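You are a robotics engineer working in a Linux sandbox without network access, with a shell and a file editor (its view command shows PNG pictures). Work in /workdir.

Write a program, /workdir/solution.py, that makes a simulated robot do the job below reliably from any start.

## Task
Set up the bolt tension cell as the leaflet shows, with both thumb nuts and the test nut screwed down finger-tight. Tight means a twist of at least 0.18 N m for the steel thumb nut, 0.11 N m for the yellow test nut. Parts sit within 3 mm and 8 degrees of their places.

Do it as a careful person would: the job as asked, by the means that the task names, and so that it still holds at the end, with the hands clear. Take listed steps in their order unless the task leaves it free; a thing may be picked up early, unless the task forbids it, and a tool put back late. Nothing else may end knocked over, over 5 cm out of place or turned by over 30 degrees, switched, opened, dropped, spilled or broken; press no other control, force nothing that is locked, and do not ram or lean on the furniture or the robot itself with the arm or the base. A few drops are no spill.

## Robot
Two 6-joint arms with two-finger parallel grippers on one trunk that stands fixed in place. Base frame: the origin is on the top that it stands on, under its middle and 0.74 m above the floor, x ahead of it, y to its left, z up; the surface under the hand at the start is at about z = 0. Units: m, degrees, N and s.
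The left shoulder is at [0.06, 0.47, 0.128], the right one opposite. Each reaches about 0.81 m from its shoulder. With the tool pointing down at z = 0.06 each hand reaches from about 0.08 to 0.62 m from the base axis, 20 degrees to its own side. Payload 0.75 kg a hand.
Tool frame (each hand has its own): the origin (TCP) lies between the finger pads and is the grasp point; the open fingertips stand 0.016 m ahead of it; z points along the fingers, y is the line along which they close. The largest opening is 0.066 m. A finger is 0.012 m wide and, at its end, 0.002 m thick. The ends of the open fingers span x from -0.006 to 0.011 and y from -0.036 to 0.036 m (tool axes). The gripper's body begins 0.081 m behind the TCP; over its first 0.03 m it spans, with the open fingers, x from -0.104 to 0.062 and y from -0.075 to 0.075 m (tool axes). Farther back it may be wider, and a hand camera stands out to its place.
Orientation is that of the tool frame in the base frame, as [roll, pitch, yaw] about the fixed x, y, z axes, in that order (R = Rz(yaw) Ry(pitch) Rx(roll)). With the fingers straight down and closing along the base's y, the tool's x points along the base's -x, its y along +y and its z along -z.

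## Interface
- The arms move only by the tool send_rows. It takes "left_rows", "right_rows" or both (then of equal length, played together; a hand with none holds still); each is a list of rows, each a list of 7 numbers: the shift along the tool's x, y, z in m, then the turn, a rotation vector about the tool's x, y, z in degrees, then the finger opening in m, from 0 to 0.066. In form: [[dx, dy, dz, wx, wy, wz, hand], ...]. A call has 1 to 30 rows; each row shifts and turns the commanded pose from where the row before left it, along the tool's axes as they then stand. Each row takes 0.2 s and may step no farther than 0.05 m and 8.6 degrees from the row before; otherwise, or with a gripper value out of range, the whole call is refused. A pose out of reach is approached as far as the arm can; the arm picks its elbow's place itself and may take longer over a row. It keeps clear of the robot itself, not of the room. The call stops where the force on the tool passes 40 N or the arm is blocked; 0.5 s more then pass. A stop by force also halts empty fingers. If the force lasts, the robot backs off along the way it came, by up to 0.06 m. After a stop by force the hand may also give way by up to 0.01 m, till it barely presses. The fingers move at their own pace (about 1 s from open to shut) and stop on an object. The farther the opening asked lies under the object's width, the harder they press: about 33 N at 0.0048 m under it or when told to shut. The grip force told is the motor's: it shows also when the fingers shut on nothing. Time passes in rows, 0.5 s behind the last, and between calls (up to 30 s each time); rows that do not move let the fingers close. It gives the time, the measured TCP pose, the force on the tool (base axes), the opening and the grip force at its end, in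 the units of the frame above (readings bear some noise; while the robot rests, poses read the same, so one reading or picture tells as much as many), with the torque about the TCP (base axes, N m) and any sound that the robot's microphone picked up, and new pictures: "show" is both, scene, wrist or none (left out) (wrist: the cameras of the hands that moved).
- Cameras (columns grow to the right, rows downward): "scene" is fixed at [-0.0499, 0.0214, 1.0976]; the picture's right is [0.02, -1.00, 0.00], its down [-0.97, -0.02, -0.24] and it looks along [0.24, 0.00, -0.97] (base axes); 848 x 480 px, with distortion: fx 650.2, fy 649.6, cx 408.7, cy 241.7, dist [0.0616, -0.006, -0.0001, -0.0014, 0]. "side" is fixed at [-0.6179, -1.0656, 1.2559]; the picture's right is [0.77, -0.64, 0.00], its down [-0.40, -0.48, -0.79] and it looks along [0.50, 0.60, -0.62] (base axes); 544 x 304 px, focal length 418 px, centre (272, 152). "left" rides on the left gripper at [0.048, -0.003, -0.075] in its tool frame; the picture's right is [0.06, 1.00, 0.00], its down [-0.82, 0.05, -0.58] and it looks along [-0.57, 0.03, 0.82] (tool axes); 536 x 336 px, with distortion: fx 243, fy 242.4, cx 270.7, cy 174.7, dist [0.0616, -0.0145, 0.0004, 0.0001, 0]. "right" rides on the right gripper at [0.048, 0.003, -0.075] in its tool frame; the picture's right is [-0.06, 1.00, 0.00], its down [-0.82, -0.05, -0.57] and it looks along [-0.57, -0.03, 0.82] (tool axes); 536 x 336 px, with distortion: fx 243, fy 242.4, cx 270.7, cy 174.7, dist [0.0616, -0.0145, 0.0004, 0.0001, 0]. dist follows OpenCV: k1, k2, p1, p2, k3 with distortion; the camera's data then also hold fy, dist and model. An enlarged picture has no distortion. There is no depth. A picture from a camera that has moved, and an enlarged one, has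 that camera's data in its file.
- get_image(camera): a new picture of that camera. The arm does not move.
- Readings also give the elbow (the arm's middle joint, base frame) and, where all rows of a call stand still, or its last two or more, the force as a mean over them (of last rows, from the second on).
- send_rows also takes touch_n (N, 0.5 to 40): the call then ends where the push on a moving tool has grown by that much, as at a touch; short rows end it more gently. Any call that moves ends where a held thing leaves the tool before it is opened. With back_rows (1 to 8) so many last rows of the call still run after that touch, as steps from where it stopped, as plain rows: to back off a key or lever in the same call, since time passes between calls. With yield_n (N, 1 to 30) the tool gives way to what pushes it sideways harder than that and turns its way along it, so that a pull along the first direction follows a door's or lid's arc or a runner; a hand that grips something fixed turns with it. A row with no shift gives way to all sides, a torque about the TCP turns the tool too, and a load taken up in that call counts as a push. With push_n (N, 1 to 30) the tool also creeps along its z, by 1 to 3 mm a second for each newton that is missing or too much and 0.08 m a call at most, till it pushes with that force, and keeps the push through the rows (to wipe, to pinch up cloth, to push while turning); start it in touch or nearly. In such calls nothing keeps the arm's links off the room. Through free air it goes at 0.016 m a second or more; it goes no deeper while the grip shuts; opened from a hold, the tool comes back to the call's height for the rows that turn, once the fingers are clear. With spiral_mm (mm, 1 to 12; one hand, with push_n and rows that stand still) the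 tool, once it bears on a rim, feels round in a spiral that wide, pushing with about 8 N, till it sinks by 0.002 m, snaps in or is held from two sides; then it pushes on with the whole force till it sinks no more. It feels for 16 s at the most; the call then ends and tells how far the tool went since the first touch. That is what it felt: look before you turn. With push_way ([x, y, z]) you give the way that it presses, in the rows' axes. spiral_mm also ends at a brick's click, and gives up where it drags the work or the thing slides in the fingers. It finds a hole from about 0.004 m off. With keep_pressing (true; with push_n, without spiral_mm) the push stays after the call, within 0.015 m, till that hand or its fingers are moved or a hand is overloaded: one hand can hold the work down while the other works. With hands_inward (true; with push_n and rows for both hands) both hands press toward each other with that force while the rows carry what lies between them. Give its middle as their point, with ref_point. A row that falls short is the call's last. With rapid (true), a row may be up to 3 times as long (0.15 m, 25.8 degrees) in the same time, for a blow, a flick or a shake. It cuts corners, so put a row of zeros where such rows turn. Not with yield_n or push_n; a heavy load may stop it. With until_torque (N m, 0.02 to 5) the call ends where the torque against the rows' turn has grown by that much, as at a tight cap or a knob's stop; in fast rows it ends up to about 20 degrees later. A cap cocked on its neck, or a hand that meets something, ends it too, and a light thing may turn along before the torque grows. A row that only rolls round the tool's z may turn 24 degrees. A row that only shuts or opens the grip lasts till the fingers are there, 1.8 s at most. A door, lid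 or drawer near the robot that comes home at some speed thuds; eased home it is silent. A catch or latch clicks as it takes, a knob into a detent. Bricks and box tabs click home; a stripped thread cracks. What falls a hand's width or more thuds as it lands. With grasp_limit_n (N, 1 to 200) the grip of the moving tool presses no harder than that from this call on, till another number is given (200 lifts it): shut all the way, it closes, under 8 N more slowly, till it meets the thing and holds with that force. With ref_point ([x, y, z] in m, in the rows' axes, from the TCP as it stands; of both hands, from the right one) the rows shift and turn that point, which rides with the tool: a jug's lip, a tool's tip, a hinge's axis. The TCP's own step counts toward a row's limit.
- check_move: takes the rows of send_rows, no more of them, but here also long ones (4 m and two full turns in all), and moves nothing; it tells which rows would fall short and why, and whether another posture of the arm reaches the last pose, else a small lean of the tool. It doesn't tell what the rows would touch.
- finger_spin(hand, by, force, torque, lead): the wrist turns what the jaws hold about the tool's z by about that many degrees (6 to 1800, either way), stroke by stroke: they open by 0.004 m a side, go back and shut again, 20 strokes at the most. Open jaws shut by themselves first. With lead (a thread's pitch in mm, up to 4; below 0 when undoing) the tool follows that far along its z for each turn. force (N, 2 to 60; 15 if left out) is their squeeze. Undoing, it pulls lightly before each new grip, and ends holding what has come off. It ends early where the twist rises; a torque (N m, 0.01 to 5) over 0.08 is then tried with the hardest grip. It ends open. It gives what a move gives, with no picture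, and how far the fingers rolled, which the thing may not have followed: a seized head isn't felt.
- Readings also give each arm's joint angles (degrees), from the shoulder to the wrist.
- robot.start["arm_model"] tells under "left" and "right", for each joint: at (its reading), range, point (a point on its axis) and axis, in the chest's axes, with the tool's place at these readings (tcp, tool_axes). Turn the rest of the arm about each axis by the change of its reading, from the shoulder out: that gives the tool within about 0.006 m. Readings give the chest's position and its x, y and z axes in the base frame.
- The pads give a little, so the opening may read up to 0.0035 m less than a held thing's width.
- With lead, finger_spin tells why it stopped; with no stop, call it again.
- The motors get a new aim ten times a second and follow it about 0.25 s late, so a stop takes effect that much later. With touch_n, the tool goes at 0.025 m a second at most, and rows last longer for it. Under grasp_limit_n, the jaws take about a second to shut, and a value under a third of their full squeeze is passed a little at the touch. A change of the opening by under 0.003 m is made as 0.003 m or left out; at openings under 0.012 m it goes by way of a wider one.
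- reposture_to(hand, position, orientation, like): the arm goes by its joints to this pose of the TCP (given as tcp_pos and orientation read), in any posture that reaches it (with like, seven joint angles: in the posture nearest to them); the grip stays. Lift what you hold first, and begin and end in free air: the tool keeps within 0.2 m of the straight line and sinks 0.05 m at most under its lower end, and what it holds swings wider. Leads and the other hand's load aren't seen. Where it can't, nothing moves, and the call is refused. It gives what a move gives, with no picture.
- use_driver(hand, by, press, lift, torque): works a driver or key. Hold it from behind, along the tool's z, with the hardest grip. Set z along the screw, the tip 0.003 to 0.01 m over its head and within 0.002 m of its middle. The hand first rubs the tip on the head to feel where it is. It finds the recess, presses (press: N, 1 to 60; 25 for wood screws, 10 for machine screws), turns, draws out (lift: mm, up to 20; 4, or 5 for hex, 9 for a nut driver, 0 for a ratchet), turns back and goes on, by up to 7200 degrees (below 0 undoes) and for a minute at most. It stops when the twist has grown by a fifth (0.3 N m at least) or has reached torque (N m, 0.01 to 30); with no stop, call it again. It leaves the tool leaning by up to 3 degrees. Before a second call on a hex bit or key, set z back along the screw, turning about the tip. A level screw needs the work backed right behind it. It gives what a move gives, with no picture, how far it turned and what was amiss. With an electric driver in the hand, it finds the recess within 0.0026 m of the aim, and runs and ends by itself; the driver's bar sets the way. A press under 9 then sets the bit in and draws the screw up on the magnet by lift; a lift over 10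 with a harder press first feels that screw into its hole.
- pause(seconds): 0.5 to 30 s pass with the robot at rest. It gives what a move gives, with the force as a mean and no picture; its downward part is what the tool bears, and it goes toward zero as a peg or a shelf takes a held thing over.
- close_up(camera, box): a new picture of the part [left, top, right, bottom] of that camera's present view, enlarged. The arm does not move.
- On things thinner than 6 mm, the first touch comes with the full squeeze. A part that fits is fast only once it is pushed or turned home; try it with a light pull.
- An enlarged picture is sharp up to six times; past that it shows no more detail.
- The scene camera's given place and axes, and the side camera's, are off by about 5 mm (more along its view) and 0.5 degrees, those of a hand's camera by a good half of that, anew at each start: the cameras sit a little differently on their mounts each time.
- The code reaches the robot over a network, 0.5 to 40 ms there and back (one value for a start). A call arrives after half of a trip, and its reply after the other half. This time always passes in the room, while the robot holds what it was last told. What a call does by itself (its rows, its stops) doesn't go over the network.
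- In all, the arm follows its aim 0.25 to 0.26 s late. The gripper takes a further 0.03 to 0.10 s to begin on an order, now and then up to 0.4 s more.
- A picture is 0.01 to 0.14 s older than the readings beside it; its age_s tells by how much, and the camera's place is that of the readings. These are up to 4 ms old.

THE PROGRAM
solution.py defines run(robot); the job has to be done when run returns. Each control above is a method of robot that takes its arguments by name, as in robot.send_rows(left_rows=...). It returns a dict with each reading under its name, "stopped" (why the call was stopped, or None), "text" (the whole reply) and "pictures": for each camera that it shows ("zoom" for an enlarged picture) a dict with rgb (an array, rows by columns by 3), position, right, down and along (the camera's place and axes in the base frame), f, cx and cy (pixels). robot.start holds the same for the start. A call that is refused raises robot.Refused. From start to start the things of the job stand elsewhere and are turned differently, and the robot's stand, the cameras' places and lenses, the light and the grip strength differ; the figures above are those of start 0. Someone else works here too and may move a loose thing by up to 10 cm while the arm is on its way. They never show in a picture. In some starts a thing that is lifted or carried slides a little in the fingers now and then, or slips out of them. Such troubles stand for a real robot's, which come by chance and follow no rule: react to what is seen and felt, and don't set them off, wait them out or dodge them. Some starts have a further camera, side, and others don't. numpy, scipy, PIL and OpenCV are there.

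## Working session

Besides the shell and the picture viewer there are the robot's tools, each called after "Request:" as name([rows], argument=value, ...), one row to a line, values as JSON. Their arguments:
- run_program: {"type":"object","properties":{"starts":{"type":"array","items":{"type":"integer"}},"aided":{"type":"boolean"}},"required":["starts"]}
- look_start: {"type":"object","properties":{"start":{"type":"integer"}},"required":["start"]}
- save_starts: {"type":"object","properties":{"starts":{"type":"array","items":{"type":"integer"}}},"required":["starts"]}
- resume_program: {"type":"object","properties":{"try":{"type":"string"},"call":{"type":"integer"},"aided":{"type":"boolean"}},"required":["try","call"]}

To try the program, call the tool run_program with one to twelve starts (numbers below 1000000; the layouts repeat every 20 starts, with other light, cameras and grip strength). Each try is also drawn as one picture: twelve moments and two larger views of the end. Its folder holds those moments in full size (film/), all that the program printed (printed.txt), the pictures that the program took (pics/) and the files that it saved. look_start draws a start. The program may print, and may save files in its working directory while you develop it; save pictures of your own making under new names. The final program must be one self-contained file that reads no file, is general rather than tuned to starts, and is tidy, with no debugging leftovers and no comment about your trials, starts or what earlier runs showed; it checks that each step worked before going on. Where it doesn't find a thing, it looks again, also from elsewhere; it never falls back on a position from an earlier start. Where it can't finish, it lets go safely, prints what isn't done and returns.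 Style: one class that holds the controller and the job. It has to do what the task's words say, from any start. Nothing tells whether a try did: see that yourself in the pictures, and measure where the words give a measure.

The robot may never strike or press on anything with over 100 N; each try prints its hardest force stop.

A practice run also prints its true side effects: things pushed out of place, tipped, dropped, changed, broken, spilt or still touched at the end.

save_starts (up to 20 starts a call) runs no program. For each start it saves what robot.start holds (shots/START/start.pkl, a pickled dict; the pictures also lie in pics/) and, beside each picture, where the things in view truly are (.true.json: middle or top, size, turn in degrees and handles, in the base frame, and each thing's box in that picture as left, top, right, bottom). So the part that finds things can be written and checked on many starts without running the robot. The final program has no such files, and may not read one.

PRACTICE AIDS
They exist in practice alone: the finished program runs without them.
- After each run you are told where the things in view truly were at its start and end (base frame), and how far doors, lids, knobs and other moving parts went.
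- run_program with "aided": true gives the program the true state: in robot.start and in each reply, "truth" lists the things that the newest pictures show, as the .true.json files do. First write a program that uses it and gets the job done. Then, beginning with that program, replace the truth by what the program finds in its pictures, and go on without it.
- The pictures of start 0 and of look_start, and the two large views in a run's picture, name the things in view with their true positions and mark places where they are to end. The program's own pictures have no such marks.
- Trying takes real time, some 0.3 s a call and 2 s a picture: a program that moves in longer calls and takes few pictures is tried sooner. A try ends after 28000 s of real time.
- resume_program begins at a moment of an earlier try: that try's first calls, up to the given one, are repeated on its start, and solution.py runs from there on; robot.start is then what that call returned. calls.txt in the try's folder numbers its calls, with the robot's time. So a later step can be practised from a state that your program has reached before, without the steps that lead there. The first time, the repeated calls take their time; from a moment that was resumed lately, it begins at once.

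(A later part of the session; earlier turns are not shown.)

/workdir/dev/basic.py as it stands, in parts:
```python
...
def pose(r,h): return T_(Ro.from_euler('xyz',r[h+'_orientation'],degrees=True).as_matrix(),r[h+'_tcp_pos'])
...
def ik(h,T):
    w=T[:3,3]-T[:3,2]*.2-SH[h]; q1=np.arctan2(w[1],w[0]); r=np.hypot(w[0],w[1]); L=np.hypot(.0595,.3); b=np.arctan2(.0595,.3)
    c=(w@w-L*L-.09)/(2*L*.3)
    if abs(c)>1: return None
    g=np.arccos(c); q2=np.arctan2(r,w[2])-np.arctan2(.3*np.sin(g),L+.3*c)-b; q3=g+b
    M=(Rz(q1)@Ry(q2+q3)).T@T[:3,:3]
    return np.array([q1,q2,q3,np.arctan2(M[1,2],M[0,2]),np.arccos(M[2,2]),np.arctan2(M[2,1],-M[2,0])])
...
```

Request:
run_program(starts=[3,12,17,23], aided=true)

```text
start 3: the program ran to its end; ended at 243 s after 228 calls; force stops 0; side effects: none; picture: runs/006_start3/film.png
truly, at the start (base frame, m): bolt head holder middle [0.193, -0.027, 0.024], turned 88.0 degrees; yellow test bolt middle [0.42, 0.163, 0.046], turned -161.0 degrees; load cell ring middle [0.365, 0.286, 0.023], turned 18.0 degrees; cell spacer sleeve middle [0.232, 0.029, 0.031], turned -40.0 degrees; cell spacer sleeve middle [0.224, -0.384, 0.031], turned -50.0 degrees; bearing plate middle [0.365, -0.235, 0.025], turned -90.0 degrees; brass bolt bush middle [0.342, 0.349, 0.024], turned 26.0 degrees; hardened washer middle [0.27, -0.185, 0.023], turned -90.0 degrees; steel thumb nut middle [0.295, 0.362, 0.02], turned 126.0 degrees; steel thumb nut middle [0.259, -0.327, 0.02], turned -42.0 degrees; yellow test nut middle [0.415, -0.266, 0.017], turned -95.0 degrees; tension cell base middle [0.31, -0.035, 0.05], turned -90.0 degrees; tension cell work board middle [0.31, -0.035, 0.013], turned -90.0 degrees; tension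 cell leaflet middle [0.545, -0.035, 0.133], turned -90.0 degrees
truly, at the end (base frame, m): bolt head holder middle [0.193, -0.027, 0.024], turned 88.0 degrees; yellow test bolt middle [0.42, 0.163, 0.046], turned -161.0 degrees; load cell ring middle [0.365, 0.286, 0.023], turned 18.0 degrees; cell spacer sleeve middle [0.232, 0.029, 0.031], turned -40.0 degrees; cell spacer sleeve middle [0.224, -0.384, 0.031], turned -50.0 degrees; bearing plate middle [0.365, -0.235, 0.025], turned -90.0 degrees; brass bolt bush middle [0.342, 0.349, 0.024], turned 26.0 degrees; hardened washer middle [0.27, -0.185, 0.023], turned -90.0 degrees; steel thumb nut middle [0.295, 0.362, 0.02], turned 126.0 degrees; steel thumb nut middle [0.259, -0.327, 0.02], turned -42.0 degrees; yellow test nut middle [0.415, -0.266, 0.017], turned -95.0 degrees; orange cloth middle [0.279, -0.532, 0.022], its own corners [[0.346, -0.505, 0.017], [0.326, -0.617, 0.022], [0.333, -0.561, 0.052], [0.242, -0.446, 0.001]], 22% lying open
rep 0.8 [] [-0.02 -0.16 -0.82 -0.    0.19 -0.03]
rep 0.8000000000000003 [] [-0.03 -0.24 -0.83 -0.03  0.29 -0.03]
left 103.99893140792847 125.0
right 206.86371207237244 242.9

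start 12: the program ran to its end; ended at 226 s after 228 calls; force stops 0; side effects: none; picture: runs/006_start12/film.png
truly, at the start (base frame, m): bolt head holder middle [0.343, 0.206, 0.024], turned -168.0 degrees; yellow test bolt middle [0.394, 0.19, 0.046], turned 144.0 degrees; load cell ring middle [0.311, 0.398, 0.023], turned -112.0 degrees; cell spacer sleeve middle [0.193, 0.028, 0.031], turned 24.0 degrees; cell spacer sleeve middle [0.259, -0.244, 0.031], turned -54.0 degrees; bearing plate middle [0.365, -0.185, 0.025], turned -90.0 degrees; brass bolt bush middle [0.402, 0.378, 0.024], turned -99.0 degrees; hardened washer middle [0.27, -0.135, 0.023], turned -90.0 degrees; steel thumb nut middle [0.298, 0.338, 0.02], turned 47.0 degrees; steel thumb nut middle [0.324, -0.306, 0.02], turned -156.0 degrees; yellow test nut middle [0.389, -0.367, 0.017], turned 24.0 degrees; tension cell base middle [0.31, 0.015, 0.05], turned -90.0 degrees; tension cell work board middle [0.31, 0.015, 0.013], turned -90.0 degrees; tension cell leaflet middle [0.545, 0.015, 0.133], turned -90.0 degrees
truly, at the end (base frame, m): bolt head holder middle [0.343, 0.206, 0.024], turned -168.0 degrees; yellow test bolt middle [0.394, 0.19, 0.046], turned 144.0 degrees; load cell ring middle [0.311, 0.398, 0.023], turned -112.0 degrees; cell spacer sleeve middle [0.193, 0.028, 0.031], turned 24.0 degrees; cell spacer sleeve middle [0.259, -0.244, 0.031], turned -54.0 degrees; bearing plate middle [0.365, -0.185, 0.025], turned -90.0 degrees; brass bolt bush middle [0.402, 0.378, 0.024], turned -99.0 degrees; hardened washer middle [0.27, -0.135, 0.023], turned -90.0 degrees; steel thumb nut middle [0.298, 0.338, 0.02], turned 47.0 degrees; steel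 thumb nut middle [0.324, -0.306, 0.02], turned -156.0 degrees; yellow test nut middle [0.389, -0.367, 0.017], turned 24.0 degrees; orange cloth middle [0.279, -0.482, 0.022], its own corners [[0.346, -0.455, 0.017], [0.326, -0.567, 0.022], [0.333, -0.511, 0.052], [0.242, -0.396, 0.001]], 22% lying open
rep 0.8 [] [ 0.01 -0.03 -0.79  0.    0.31  0.01]
rep 0.7999999999999998 [] [ 0.   -0.47 -0.63  0.05  0.11 -0.07]
left 93.8296639919281 113.6
right 191.1604368686676 226.3

start 17: the program ran to its end; ended at 240 s after 228 calls; force stops 0; side effects: none; picture: runs/006_start17/film.png
truly, at the start (base frame, m): bolt head holder middle [0.245, 0.255, 0.024], turned 66.0 degrees; yellow test bolt middle [0.384, -0.125, 0.046], turned -5.0 degrees; load cell ring middle [0.398, 0.219, 0.023], turned 85.0 degrees; cell spacer sleeve middle [0.29, 0.16, 0.031], turned -52.0 degrees; cell spacer sleeve middle [0.24, -0.369, 0.031], turned -149.0 degrees; bearing plate middle [0.365, -0.235, 0.025], turned -90.0 degrees; brass bolt bush middle [0.405, 0.322, 0.024], turned 116.0 degrees; hardened washer middle [0.27, -0.185, 0.023], turned -90.0 degrees; steel thumb nut middle [0.265, 0.345, 0.02], turned 16.0 degrees; steel thumb nut middle [0.217, -0.28, 0.02], turned 51.0 degrees; yellow test nut middle [0.363, -0.382, 0.017], turned -154.0 degrees; tension cell base middle [0.31, -0.035, 0.05], turned -90.0 degrees; tension cell work board middle [0.31, -0.035, 0.013], turned -90.0 degrees; tension cell leaflet middle [0.549, -0.03, 0.133], turned -90.0 degrees
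truly, at the end (base frame, m): bolt head holder middle [0.245, 0.255, 0.024], turned 66.0 degrees; yellow test bolt middle [0.384, -0.125, 0.046], turned -5.0 degrees; load cell ring middle [0.398, 0.219, 0.023], turned 85.0 degrees; cell spacer sleeve middle [0.29, 0.16, 0.031], turned -52.0 degrees; cell spacer sleeve middle [0.24, -0.369, 0.031], turned -149.0 degrees; bearing plate middle [0.365, -0.235, 0.025], turned -90.0 degrees; brass bolt bush middle [0.405, 0.322, 0.024], turned 116.0 degrees; hardened washer middle [0.27, -0.185, 0.023], turned -90.0 degrees; steel thumb nut middle [0.265, 0.345, 0.02], turned 16.0 degrees; steel thumb nut middle [0.217, -0.28, 0.02], turned 51.0 degrees; yellow test nut middle [0.363, -0.382, 0.017], turned -154.0 degrees; orange cloth middle [0.279, -0.532, 0.022], its own corners [[0.346, -0.505, 0.017], [0.326, -0.617, 0.022], [0.333, -0.561, 0.052], [0.242, -0.446, 0.001]], 22% lying open
rep 0.8 [] [ 0.05 -0.02 -1.   -0.06  0.35  0.04]
rep 0.8000000000000003 [] [-0.01 -0.35 -0.61  0.08  0.21  0.02]
left 106.00755786895752 124.2
right 207.8546280860901 240.2

start 23: the program ran to its end; ended at 238 s after 228 calls; force stops 0; side effects: none; picture: runs/006_start23/film.png
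truly, at the start (base frame, m): bolt head holder middle [0.193, -0.027, 0.024], turned 88.0 degrees; yellow test bolt middle [0.42, 0.163, 0.046], turned -161.0 degrees; load cell ring middle [0.365, 0.286, 0.023], turned 18.0 degrees; cell spacer sleeve middle [0.232, 0.029, 0.031], turned -40.0 degrees; cell spacer sleeve middle [0.224, -0.384, 0.031], turned -50.0 degrees; bearing plate middle [0.365, -0.235, 0.025], turned -90.0 degrees; brass bolt bush middle [0.342, 0.349, 0.024], turned 26.0 degrees; hardened washer middle [0.27, -0.185, 0.023], turned -90.0 degrees; steel thumb nut middle [0.295, 0.362, 0.02], turned 126.0 degrees; steel thumb nut middle [0.259, -0.327, 0.02], turned -42.0 degrees; yellow test nut middle [0.415, -0.266, 0.017], turned -95.0 degrees; tension cell base middle [0.31, -0.035, 0.05], turned -90.0 degrees; tension cell work board middle [0.31, -0.035, 0.013], turned -90.0 degrees; tension cell leaflet middle [0.545, -0.035, 0.133], turned -90.0 degrees
truly, at the end (base frame, m): bolt head holder middle [0.193, -0.027, 0.024], turned 88.0 degrees; yellow test bolt middle [0.42, 0.163, 0.046], turned -161.0 degrees; load cell ring middle [0.365, 0.286, 0.023], turned 18.0 degrees; cell spacer sleeve middle [0.232, 0.029, 0.031], turned -40.0 degrees; cell spacer sleeve middle [0.224, -0.384, 0.031], turned -50.0 degrees; bearing plate middle [0.365, -0.235, 0.025], turned -90.0 degrees; brass bolt bush middle [0.342, 0.349, 0.024], turned 26.0 degrees; hardened washer middle [0.27, -0.185, 0.023], turned -90.0 degrees; steel thumb nut middle [0.295, 0.362, 0.02], turned 126.0 degrees; steel thumb nut middle [0.259, -0.327, 0.02], turned -42.0 degrees; yellow test nut middle [0.415, -0.266, 0.017], turned -95.0 degrees; orange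 cloth middle [0.279, -0.532, 0.022], its own corners [[0.346, -0.505, 0.017], [0.326, -0.617, 0.022], [0.333, -0.561, 0.052], [0.242, -0.446, 0.001]], 22% lying open
rep 0.8 [] [-0.05 -0.14 -0.79 -0.01  0.15 -0.05]
rep 0.7000000000000002 [] [-0.   -0.23 -0.78 -0.03  0.23  0.  ]
left 100.77523517608643 123.0
right 198.55059051513672 238.2
```

```bash
cd /workdir; cat > tmp/a.py <<'EOF'
import sys; sys.path.insert(0,'dev')
from basic import *
np.set_printoptions(precision=2,suppress=True,linewidth=200)
for run in ('3','12','17','23'):
  L=pickle.load(open(f'runs/006_start{run}/log.pkl','rb'))
  for h in('left','right'):
    prev=None;D=[];E=[];Q=[]
    for e in L:
        if e.get('hand')==h and e['tag'] in('move',):
            q=ik(h,pose(e['reply'],h)); qc=ik(h,e['cmd'])
            if prev is not None: D.append(q-prev);E.append(qc-q);Q.append(q)
            prev=q
    D,E,Q=np.degrees(D),np.degrees(E),np.degrees(Q)
    print(run,h,' | '.join('%5.2f(%.2f) %5.2f(%.2f)'%(E[D[:,j]>2,j].mean(),E[D[:,j]>2,j].std(),E[D[:,j]<-2,j].mean(),E[D[:,j]<-2,j].std()) for j in range(6)))
    if run=='3' and h=='right':
        for d,e,q in list(zip(D,E,Q))[10:34]: print(d.round(0),e,q.round(0))
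ims=[e['reply']['pictures']['zoom']['rgb'][:,:,::-1] for e in L if e['tag'] in('finger','finger2')]
ims=[cv2.resize(i,(536,336)) for i in ims]
cv2.imwrite('tmp/a.png',np.vstack([np.hstack(ims[8:16:2][:3]),np.hstack(ims[9:16:2][:3]),np.hstack([ims[14],ims[15],ims[7]])]))
EOF
python3 tmp/a.py
```

```text
3 left  0.33(0.13) -0.07(0.20) | -0.32(0.65) -2.28(0.52) |  0.20(0.54) -0.74(0.70) |  0.06(0.23) -0.25(0.14) |  0.28(0.46) -0.38(0.33) |  0.42(0.25) -0.33(0.19)
3 right  0.16(0.20) -0.27(0.25) | -0.21(0.88) -1.94(0.64) | -0.09(0.39) -1.33(0.46) |  0.18(0.14) -0.24(0.17) |  0.36(0.34) -0.05(0.30) |  0.15(0.26) -0.57(0.33)
[ -1.  -1.  15.   4. -15.  26.] [-0.36 -2.13  0.16  0.14 -0.42 -0.08] [64. 12. 96.  1. 70. 63.]
[ -5.  31. -59.  -6.  43. -52.] [-0.32  0.04 -1.69  0.06  0.81 -0.55] [ 59.  43.  37.  -6. 113.  12.]
[-4. -3.  7. 18. -5. 15.] [-0.25 -2.23 -1.01  0.33  0.61  0.06] [ 55.  40.  44.  12. 108.  27.]
[  9.  -5.  17. -13. -23.  19.] [ 0.29 -2.47 -0.26 -0.4  -0.15  0.21] [64. 34. 61. -1. 85. 46.]
[ -7. -13.  12.   6.   2.  15.] [-0.29 -2.29 -0.46  0.26  0.77  0.17] [56. 21. 73.  5. 87. 60.]
[  2.   1.   2.  -7.  -5. -80.] [ 0.01 -0.72  0.51  0.   -0.44 -0.7 ] [ 59.  22.  75.  -2.  82. -20.]
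[  0.  26. -43.   6.  23. 117.] [-0.09 -0.44 -0.66  0.17  0.25  0.16] [ 59.  48.  33.   4. 106.  97.]
[  8.  -3.  -0.  -8.   6. -57.] [ 0.36 -2.94  0.31 -0.34 -0.03 -0.5 ] [ 66.  45.  32.  -4. 112.  40.]
[ -6.   4.  -1.   1.   5. -46.] [-0.2  -1.08  0.61 -0.33 -0.43 -0.79] [ 60.  50.  31.  -3. 117.  -6.]
[  3. -14.  16.   3. -14.  89.] [ 0.07 -3.08  0.63 -0.15 -0.44  0.21] [ 64.  36.  47.  -0. 103.  83.]
[  -5.   -9.   25.   -1.  -21. -121.] [-0.19 -2.29 -0.3   0.09  0.21 -0.62] [ 59.  27.  73.  -2.  82. -38.]
[-19. -32.  38.   3.  -1.  -5.] [-0.46 -2.11  0.5   0.13  0.56 -0.36] [ 40.  -5. 111.   1.  81. -44.]
[-15. -15.  13.   4.   3. 100.] [-0.2  -1.02 -0.2  -0.02  0.33  0.26] [ 25. -20. 124.   5.  83.  56.]
[-25.   1.  -0.   5.  -1. -35.] [-0.47  1.23 -1.42  0.3  -0.44 -0.85] [  1. -20. 123.  11.  83.  22.]
[ 38.  49. -59.  -3.  18.   9.] [ 0.09 -0.04 -1.07 -0.23  0.45 -0.43] [ 38.  30.  64.   8. 101.  31.]
[ 19. -30.  36.  -7.  -8. -17.] [ 0.36 -1.91 -0.17 -0.3   0.3  -0.38] [ 58.   0. 100.   1.  93.  14.]
[-33.  -8.   8.  -5. -10. -21.] [-0.08 -1.13 -0.47 -0.14 -0.29 -0.02] [ 25.  -7. 108.  -4.  83.  -7.]
[  6.   2.   5.   7.  -6. -12.] [ 0.12  0.61 -0.71  0.19  0.18 -0.71] [ 30.  -6. 113.   3.  76. -19.]
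[ 19.  18. -31.  -3.  10.  58.] [ 0.1   0.3  -1.74 -0.28  1.02 -0.15] [49. 12. 82.  0. 87. 39.]
[ 11.   0.   5.  -8.  12. -67.] [ 0.35 -1.94 -0.27 -0.52  0.6  -0.65] [ 60.  12.  87.  -7.  99. -28.]
[-29.   1.   9.  25. -18.  87.] [-0.14 -2.11 -0.23  0.12  0.1   0.48] [32. 13. 97. 17. 80. 59.]
[ 30. -26.  17. -18.   5. -19.] [-0.28 -1.63  0.13 -0.09  0.28 -1.1 ] [ 61. -13. 113.  -0.  85.  40.]
[-18.  -6.   6.  -0.  -2. -41.] [-0.93 -1.12 -0.15  0.13 -0.27 -1.41] [ 44. -19. 119.  -1.  83.  -1.]
[  0.  25. -17.   8.  -2.   3.] [-0.04  0.45 -1.52  0.3   0.43 -0.3 ] [ 44.   7. 102.   7.  81.   3.]
12 left  0.32(0.28) -0.21(0.20) | -0.01(0.37) -2.03(0.66) |  0.14(0.30) -1.08(0.59) |  0.21(0.15) -0.17(0.22) |  0.47(0.40) -0.16(0.35) |  0.39(0.22) -0.29(0.27)
12 right  0.15(0.12) -0.40(0.38) | -0.17(0.37) -2.16(0.67) |  0.46(0.30) -0.97(0.54) |  0.22(0.16) -0.22(0.22) |  0.03(0.42) -0.47(0.28) |  0.21(0.30) -0.62(0.42)
17 left  0.31(0.08)  0.04(0.15) | -0.22(0.58) -2.31(0.50) |  0.12(0.26) -0.89(0.59) | -0.08(0.17) -0.36(0.17) |  0.32(0.42) -0.21(0.22) |  0.41(0.19) -0.18(0.23)
17 right  0.18(0.10) -0.23(0.21) | -0.23(0.84) -2.05(0.70) |  0.09(0.29) -1.26(0.66) |  0.09(0.20) -0.28(0.12) |  0.35(0.46) -0.21(0.31) |  0.26(0.22) -0.44(0.25)
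23 left  0.38(0.14) -0.06(0.12) | -0.31(0.67) -2.22(0.45) |  0.04(0.62) -0.79(0.58) |  0.06(0.19) -0.31(0.23) |  0.21(0.41) -0.22(0.34) |  0.38(0.18) -0.25(0.16)
23 right  0.19(0.12) -0.35(0.25) | -0.25(0.80) -2.15(0.75) |  0.04(0.30) -1.22(0.38) |  0.18(0.15) -0.19(0.14) |  0.31(0.40) -0.11(0.28) |  0.15(0.19) -0.64(0.21)Traceback (most recent call last):
  File "/workdir/tmp/a.py", line 17, in <module>
    ims=[e['reply']['pictures']['zoom']['rgb'][:,:,::-1] for e in L if e['tag'] in('finger','finger2')]
         ~~~~~~~~~~~~~~~~~~~~~~^^^^^^^^
KeyError: 'zoom'
```

View /workdir/tmp/a.png

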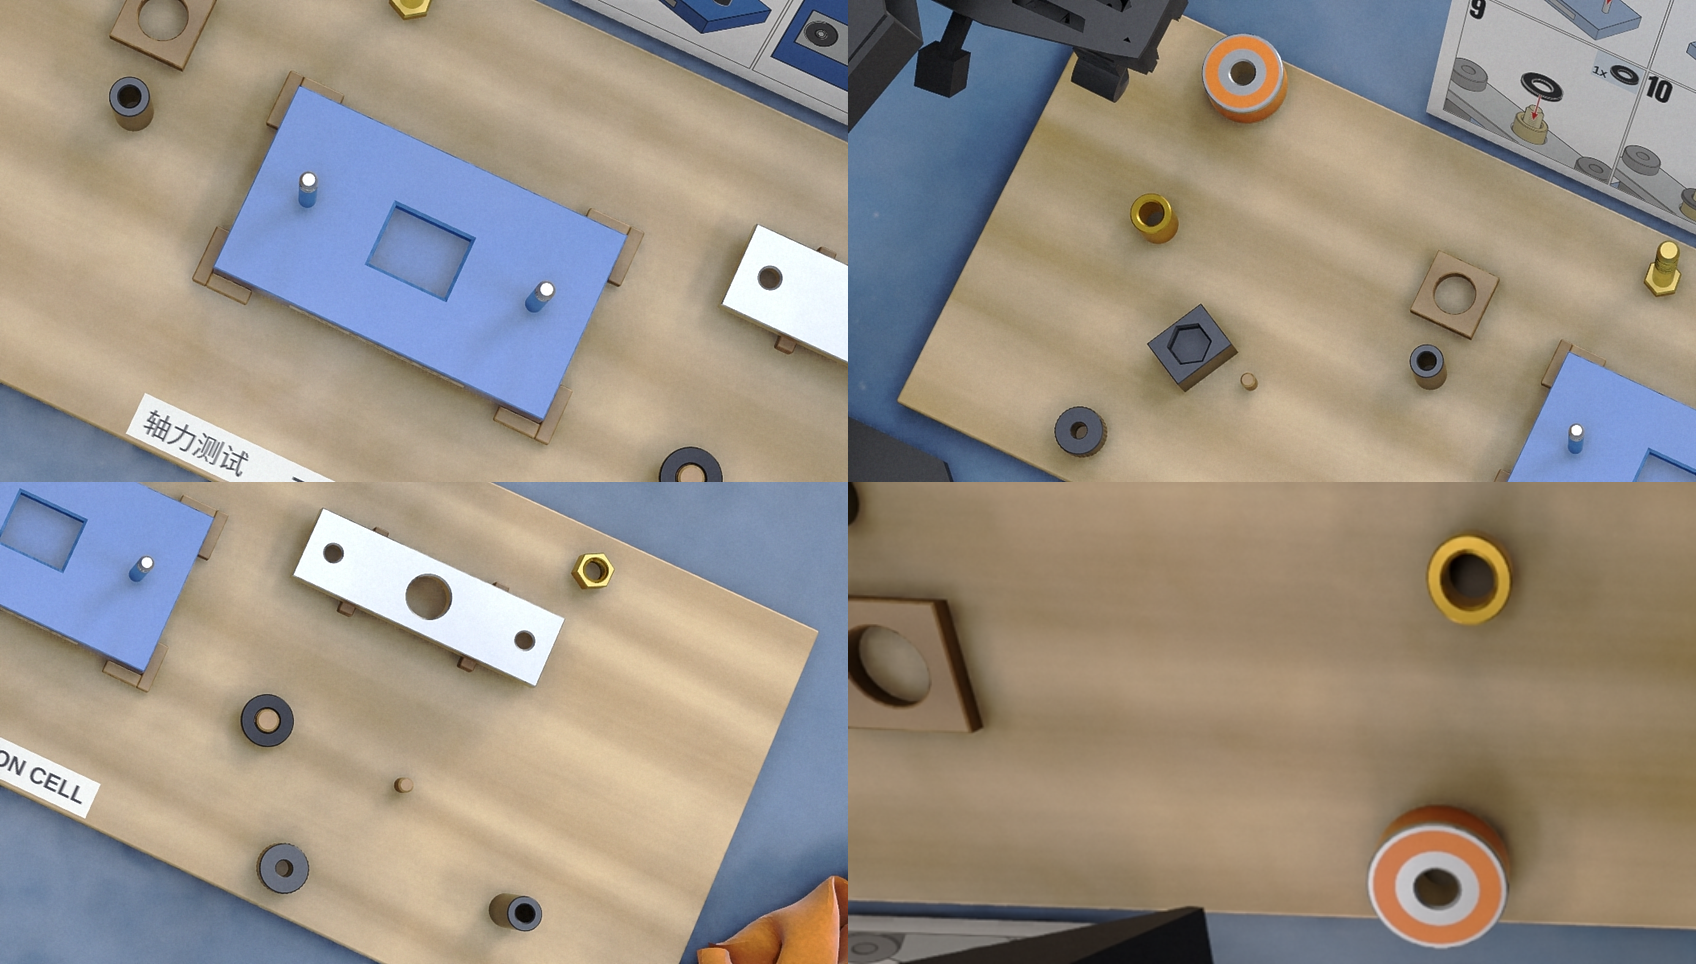

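```bash
cd /workdir; cat > tmp/a.py <<'EOF'
import sys; sys.path.insert(0,'dev')
from basic import *
L=pickle.load(open(f'runs/006_start17/log.pkl','rb'))
ims=[e['reply']['pictures']['zoom']['rgb'][:,:,::-1] for e in L if e['tag'] in('finger','finger2') and 'cam' in e]
print([i.shape for i in ims[:2]],{k:v for k,v in [e for e in L if e['tag']=='cal'][0]['reply']['pictures']['zoom'].items() if k!='rgb'})
ims=[cv2.resize(i,(536,336)) for i in ims]
cv2.imwrite('tmp/a.png',np.vstack([np.hstack(ims[8:16:2][:3]),np.hstack(ims[9:16:2][:3]),np.hstack([ims[14],ims[15],ims[7]])]))
EOF
python3 tmp/a.py
```

```text
[(332, 536, 3), (332, 536, 3)] {'position': array([0.2802, 0.053 , 0.2516]), 'right': array([0.9597, 0.2549, 0.1185]), 'down': array([ 0.1861, -0.8921,  0.4116]), 'along': array([ 0.2107, -0.373 , -0.9037]), 'f': 245.4, 'cx': 270.4, 'cy': 172.3, 'age_s': 0.043}
```

View /workdir/tmp/a.png

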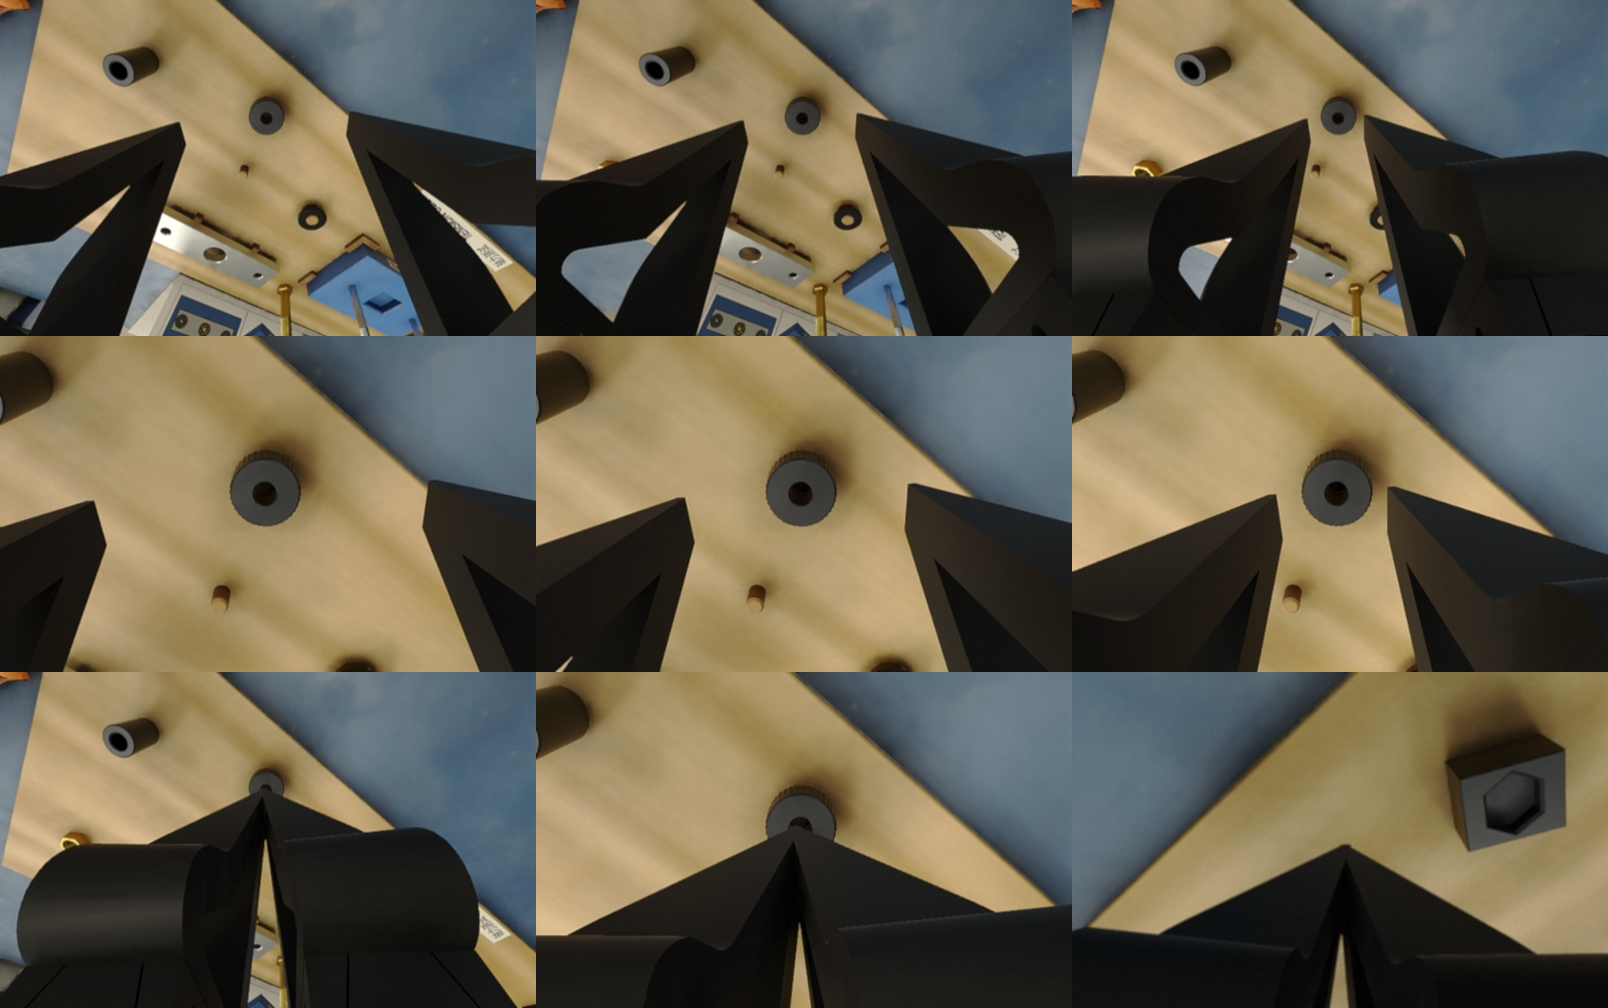

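```bash
cd /workdir; cat > tmp/a.py <<'EOF'
import sys; sys.path.insert(0,'dev')
from basic import *
out=[]
for run in('3','12'):
  L=pickle.load(open(f'runs/006_start{run}/log.pkl','rb'))
  for e in L:
    if e.get('cam')=='scene' and 'box' in e and e['tag']!='bearing plate':
        i=e['reply']['pictures']['zoom']['rgb'][:,:,::-1]; out.append(cv2.resize(i[241-100:241+100,424-100:424+100],(280,280),interpolation=cv2.INTER_CUBIC))
out+= [out[0]*0]*(24-len(out))
cv2.imwrite('tmp/a.png',np.vstack([np.hstack(out[k:k+6]) for k in range(0,24,6)]))
EOF
python3 tmp/a.py
```

```text
(no output)
```

View /workdir/tmp/a.png

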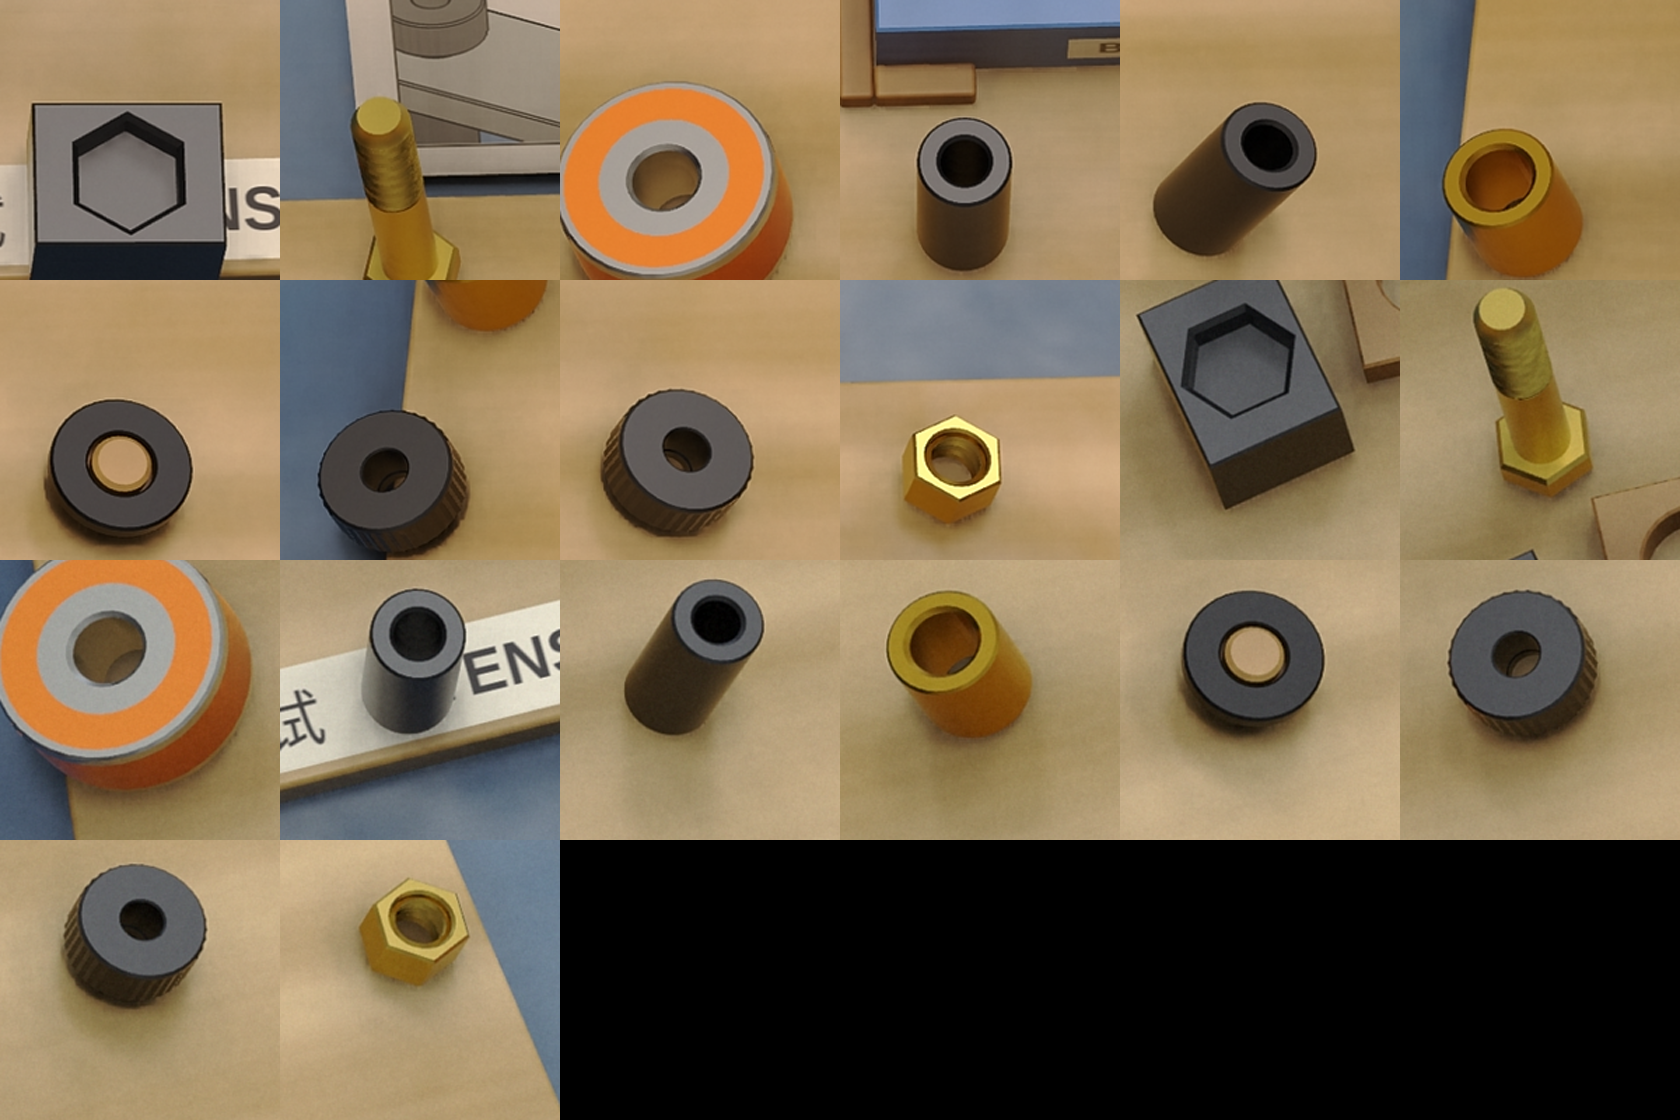

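```bash
cd /workdir; cat > tmp/a.py <<'EOF'
import sys; sys.path.insert(0,'dev')
from basic import *
out=[]
for run in('3','12'):
  L=pickle.load(open(f'runs/006_start{run}/log.pkl','rb'))
  C=[e['reply']['pictures']['zoom']['rgb'][:,:,::-1] for e in L if e['tag']=='cal']
  out+=[C[2],C[46],C[50]]
  S=[e['reply']['pictures']['zoom']['rgb'][:,:,::-1] for e in L if e['tag'] in('tension cell base','bearing plate')]
  if run=='3': S0=S
cv2.imwrite('tmp/a.png',np.vstack([np.hstack(out[:3]),np.hstack(out[3:]),np.hstack([s[:,22:-22] for s in S0])]))
EOF
python3 tmp/a.py
```

```text
Traceback (most recent call last):
  File "/workdir/tmp/a.py", line 10, in <module>
    cv2.imwrite('tmp/a.png',np.vstack([np.hstack(out[:3]),np.hstack(out[3:]),np.hstack([s[:,22:-22] for s in S0])]))
                            ~~~~~~~~~^^^^^^^^^^^^^^^^^^^^^^^^^^^^^^^^^^^^^^^^^^^^^^^^^^^^^^^^^^^^^^^^^^^^^^^^^^^^^^
ValueError: all the input array dimensions except for the concatenation axis must match exactly, but along dimension 1, the array at index 0 has size 1608 and the array at index 2 has size 804
```

View /workdir/tmp/a.png

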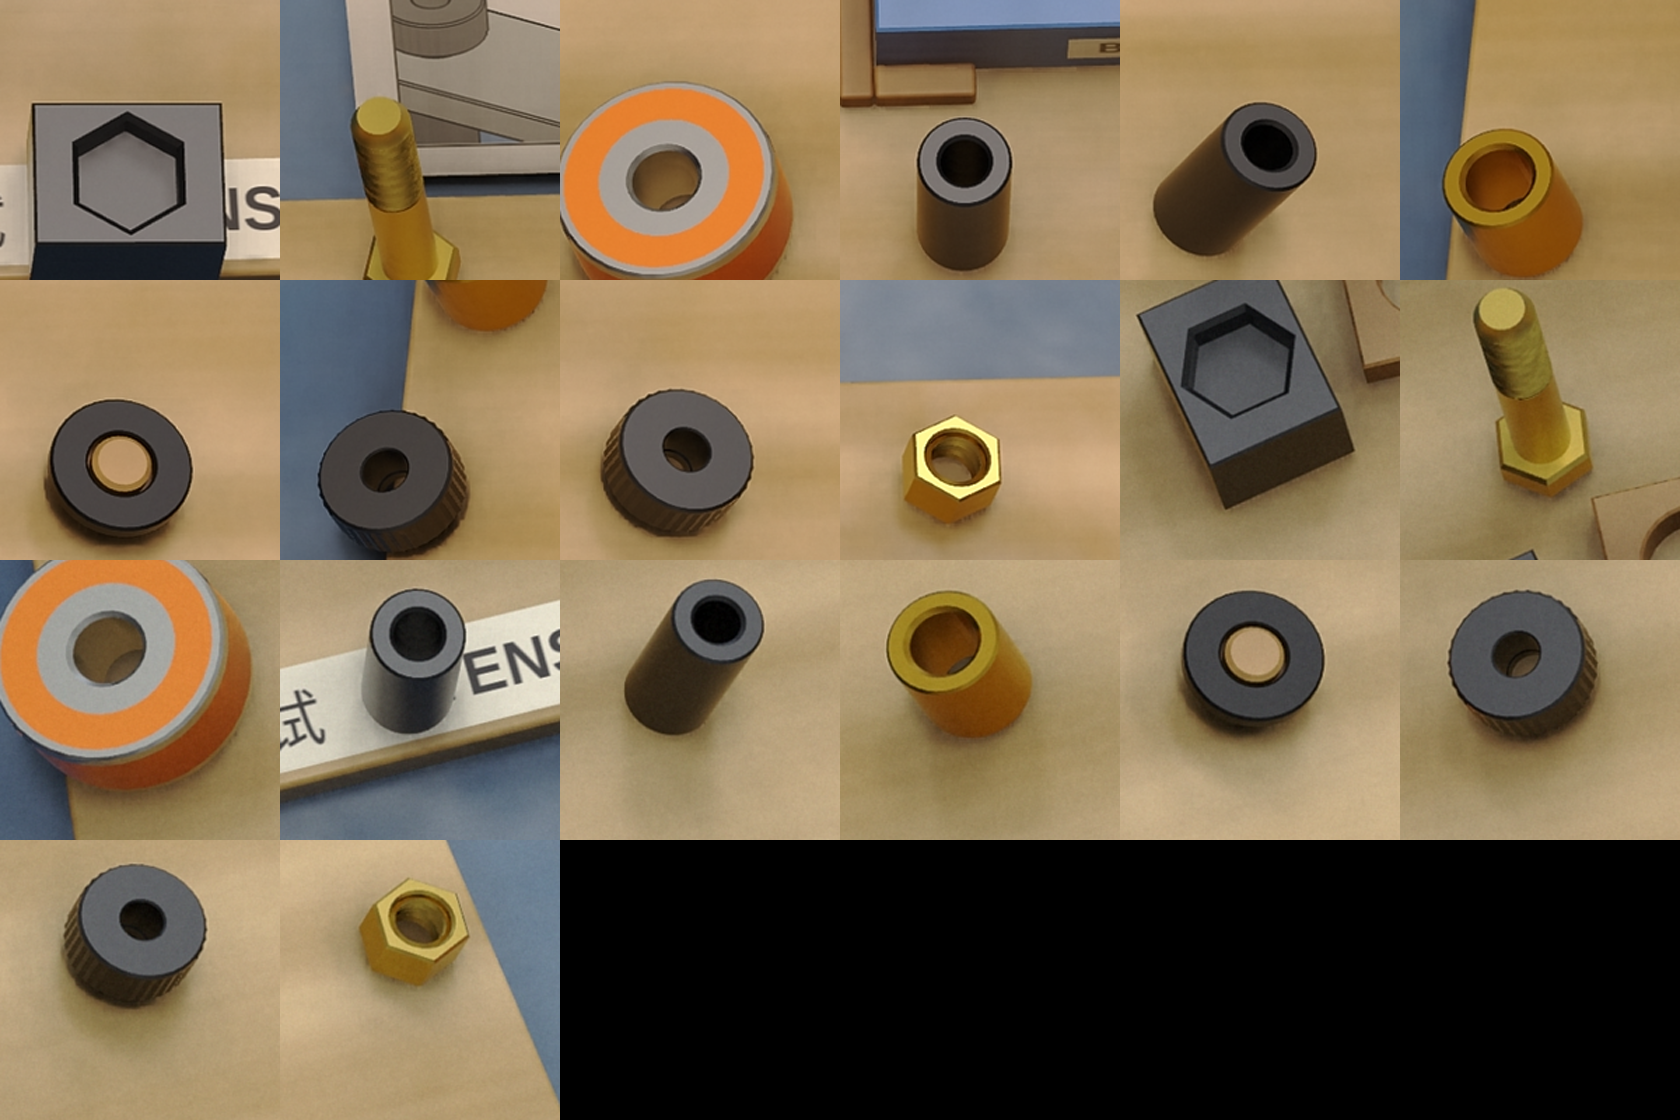

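```bash
mkdir -p /workdir/src; cd /workdir; cat >> dev/basic.py <<'EOF'
def mont(ims,cols,path='/workdir/tmp/a.png',size=None,rgb=True):
    w,h=size or ims[0].shape[1::-1]
    ims=[cv2.resize(np.ascontiguousarray(i[:,:,::-1] if rgb else i),(w,h),interpolation=cv2.INTER_AREA if i.shape[1]>w else cv2.INTER_CUBIC) for i in ims]
    ims+=[ims[0]*0]*(-len(ims)%cols)
    cv2.imwrite(path,np.vstack([np.hstack(ims[k:k+cols]) for k in range(0,len(ims),cols)]))
EOF
cat > py <<'EOF'
#!/bin/bash
rm -f /workdir/tmp/a.png
cd /workdir; PYTHONPATH=/workdir/dev:/workdir/src OMP_NUM_THREADS=1 OPENBLAS_NUM_THREADS=1 exec python3 "$@"
EOF
chmod +x py
cat > tmp/a.py <<'EOF'
from basic import *
out=[]
for run in('3','12'):
  L=pickle.load(open(f'runs/006_start{run}/log.pkl','rb'))
  C=[e['reply']['pictures']['zoom']['rgb'] for e in L if e['tag']=='cal']
  out+=[C[2],C[46],C[50]]
  print([e['tag'] for e in L if e.get('cam')=='scene'])
  S=[e['reply']['pictures']['zoom']['rgb'] for e in L if e['tag'] in('tension cell base','bearing plate')]
  if run=='3': S0=S
mont(out+S0,3)
EOF
./py tmp/a.py
```

```text
Traceback (most recent call last):
  File "/workdir/tmp/a.py", line 1, in <module>
    from basic import *
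  File "/workdir/dev/basic.py", line 1, in <module>
    import numpy as np, cv2, pickle, time
ModuleNotFoundError: No module named 'cv2'
```

View /workdir/tmp/a.png

```text
The path /workdir/tmp/a.png does not exist. Please provide a valid path.
```

```bash
cd /workdir; sed -i 's#PYTHONPATH=/workdir/dev:/workdir/src#PYTHONPATH=/workdir/dev:/workdir/src:$PYTHONPATH#' py; ./py tmp/a.py
```

```text
['scene', 'bolt head holder', 'yellow test bolt', 'load cell ring', 'cell spacer sleeve', 'cell spacer sleeve', 'bearing plate', 'brass bolt bush', 'hardened washer', 'steel thumb nut', 'steel thumb nut', 'yellow test nut']
['scene', 'bolt head holder', 'yellow test bolt', 'load cell ring', 'cell spacer sleeve', 'cell spacer sleeve', 'bearing plate', 'brass bolt bush', 'hardened washer', 'steel thumb nut', 'steel thumb nut', 'yellow test nut']
```

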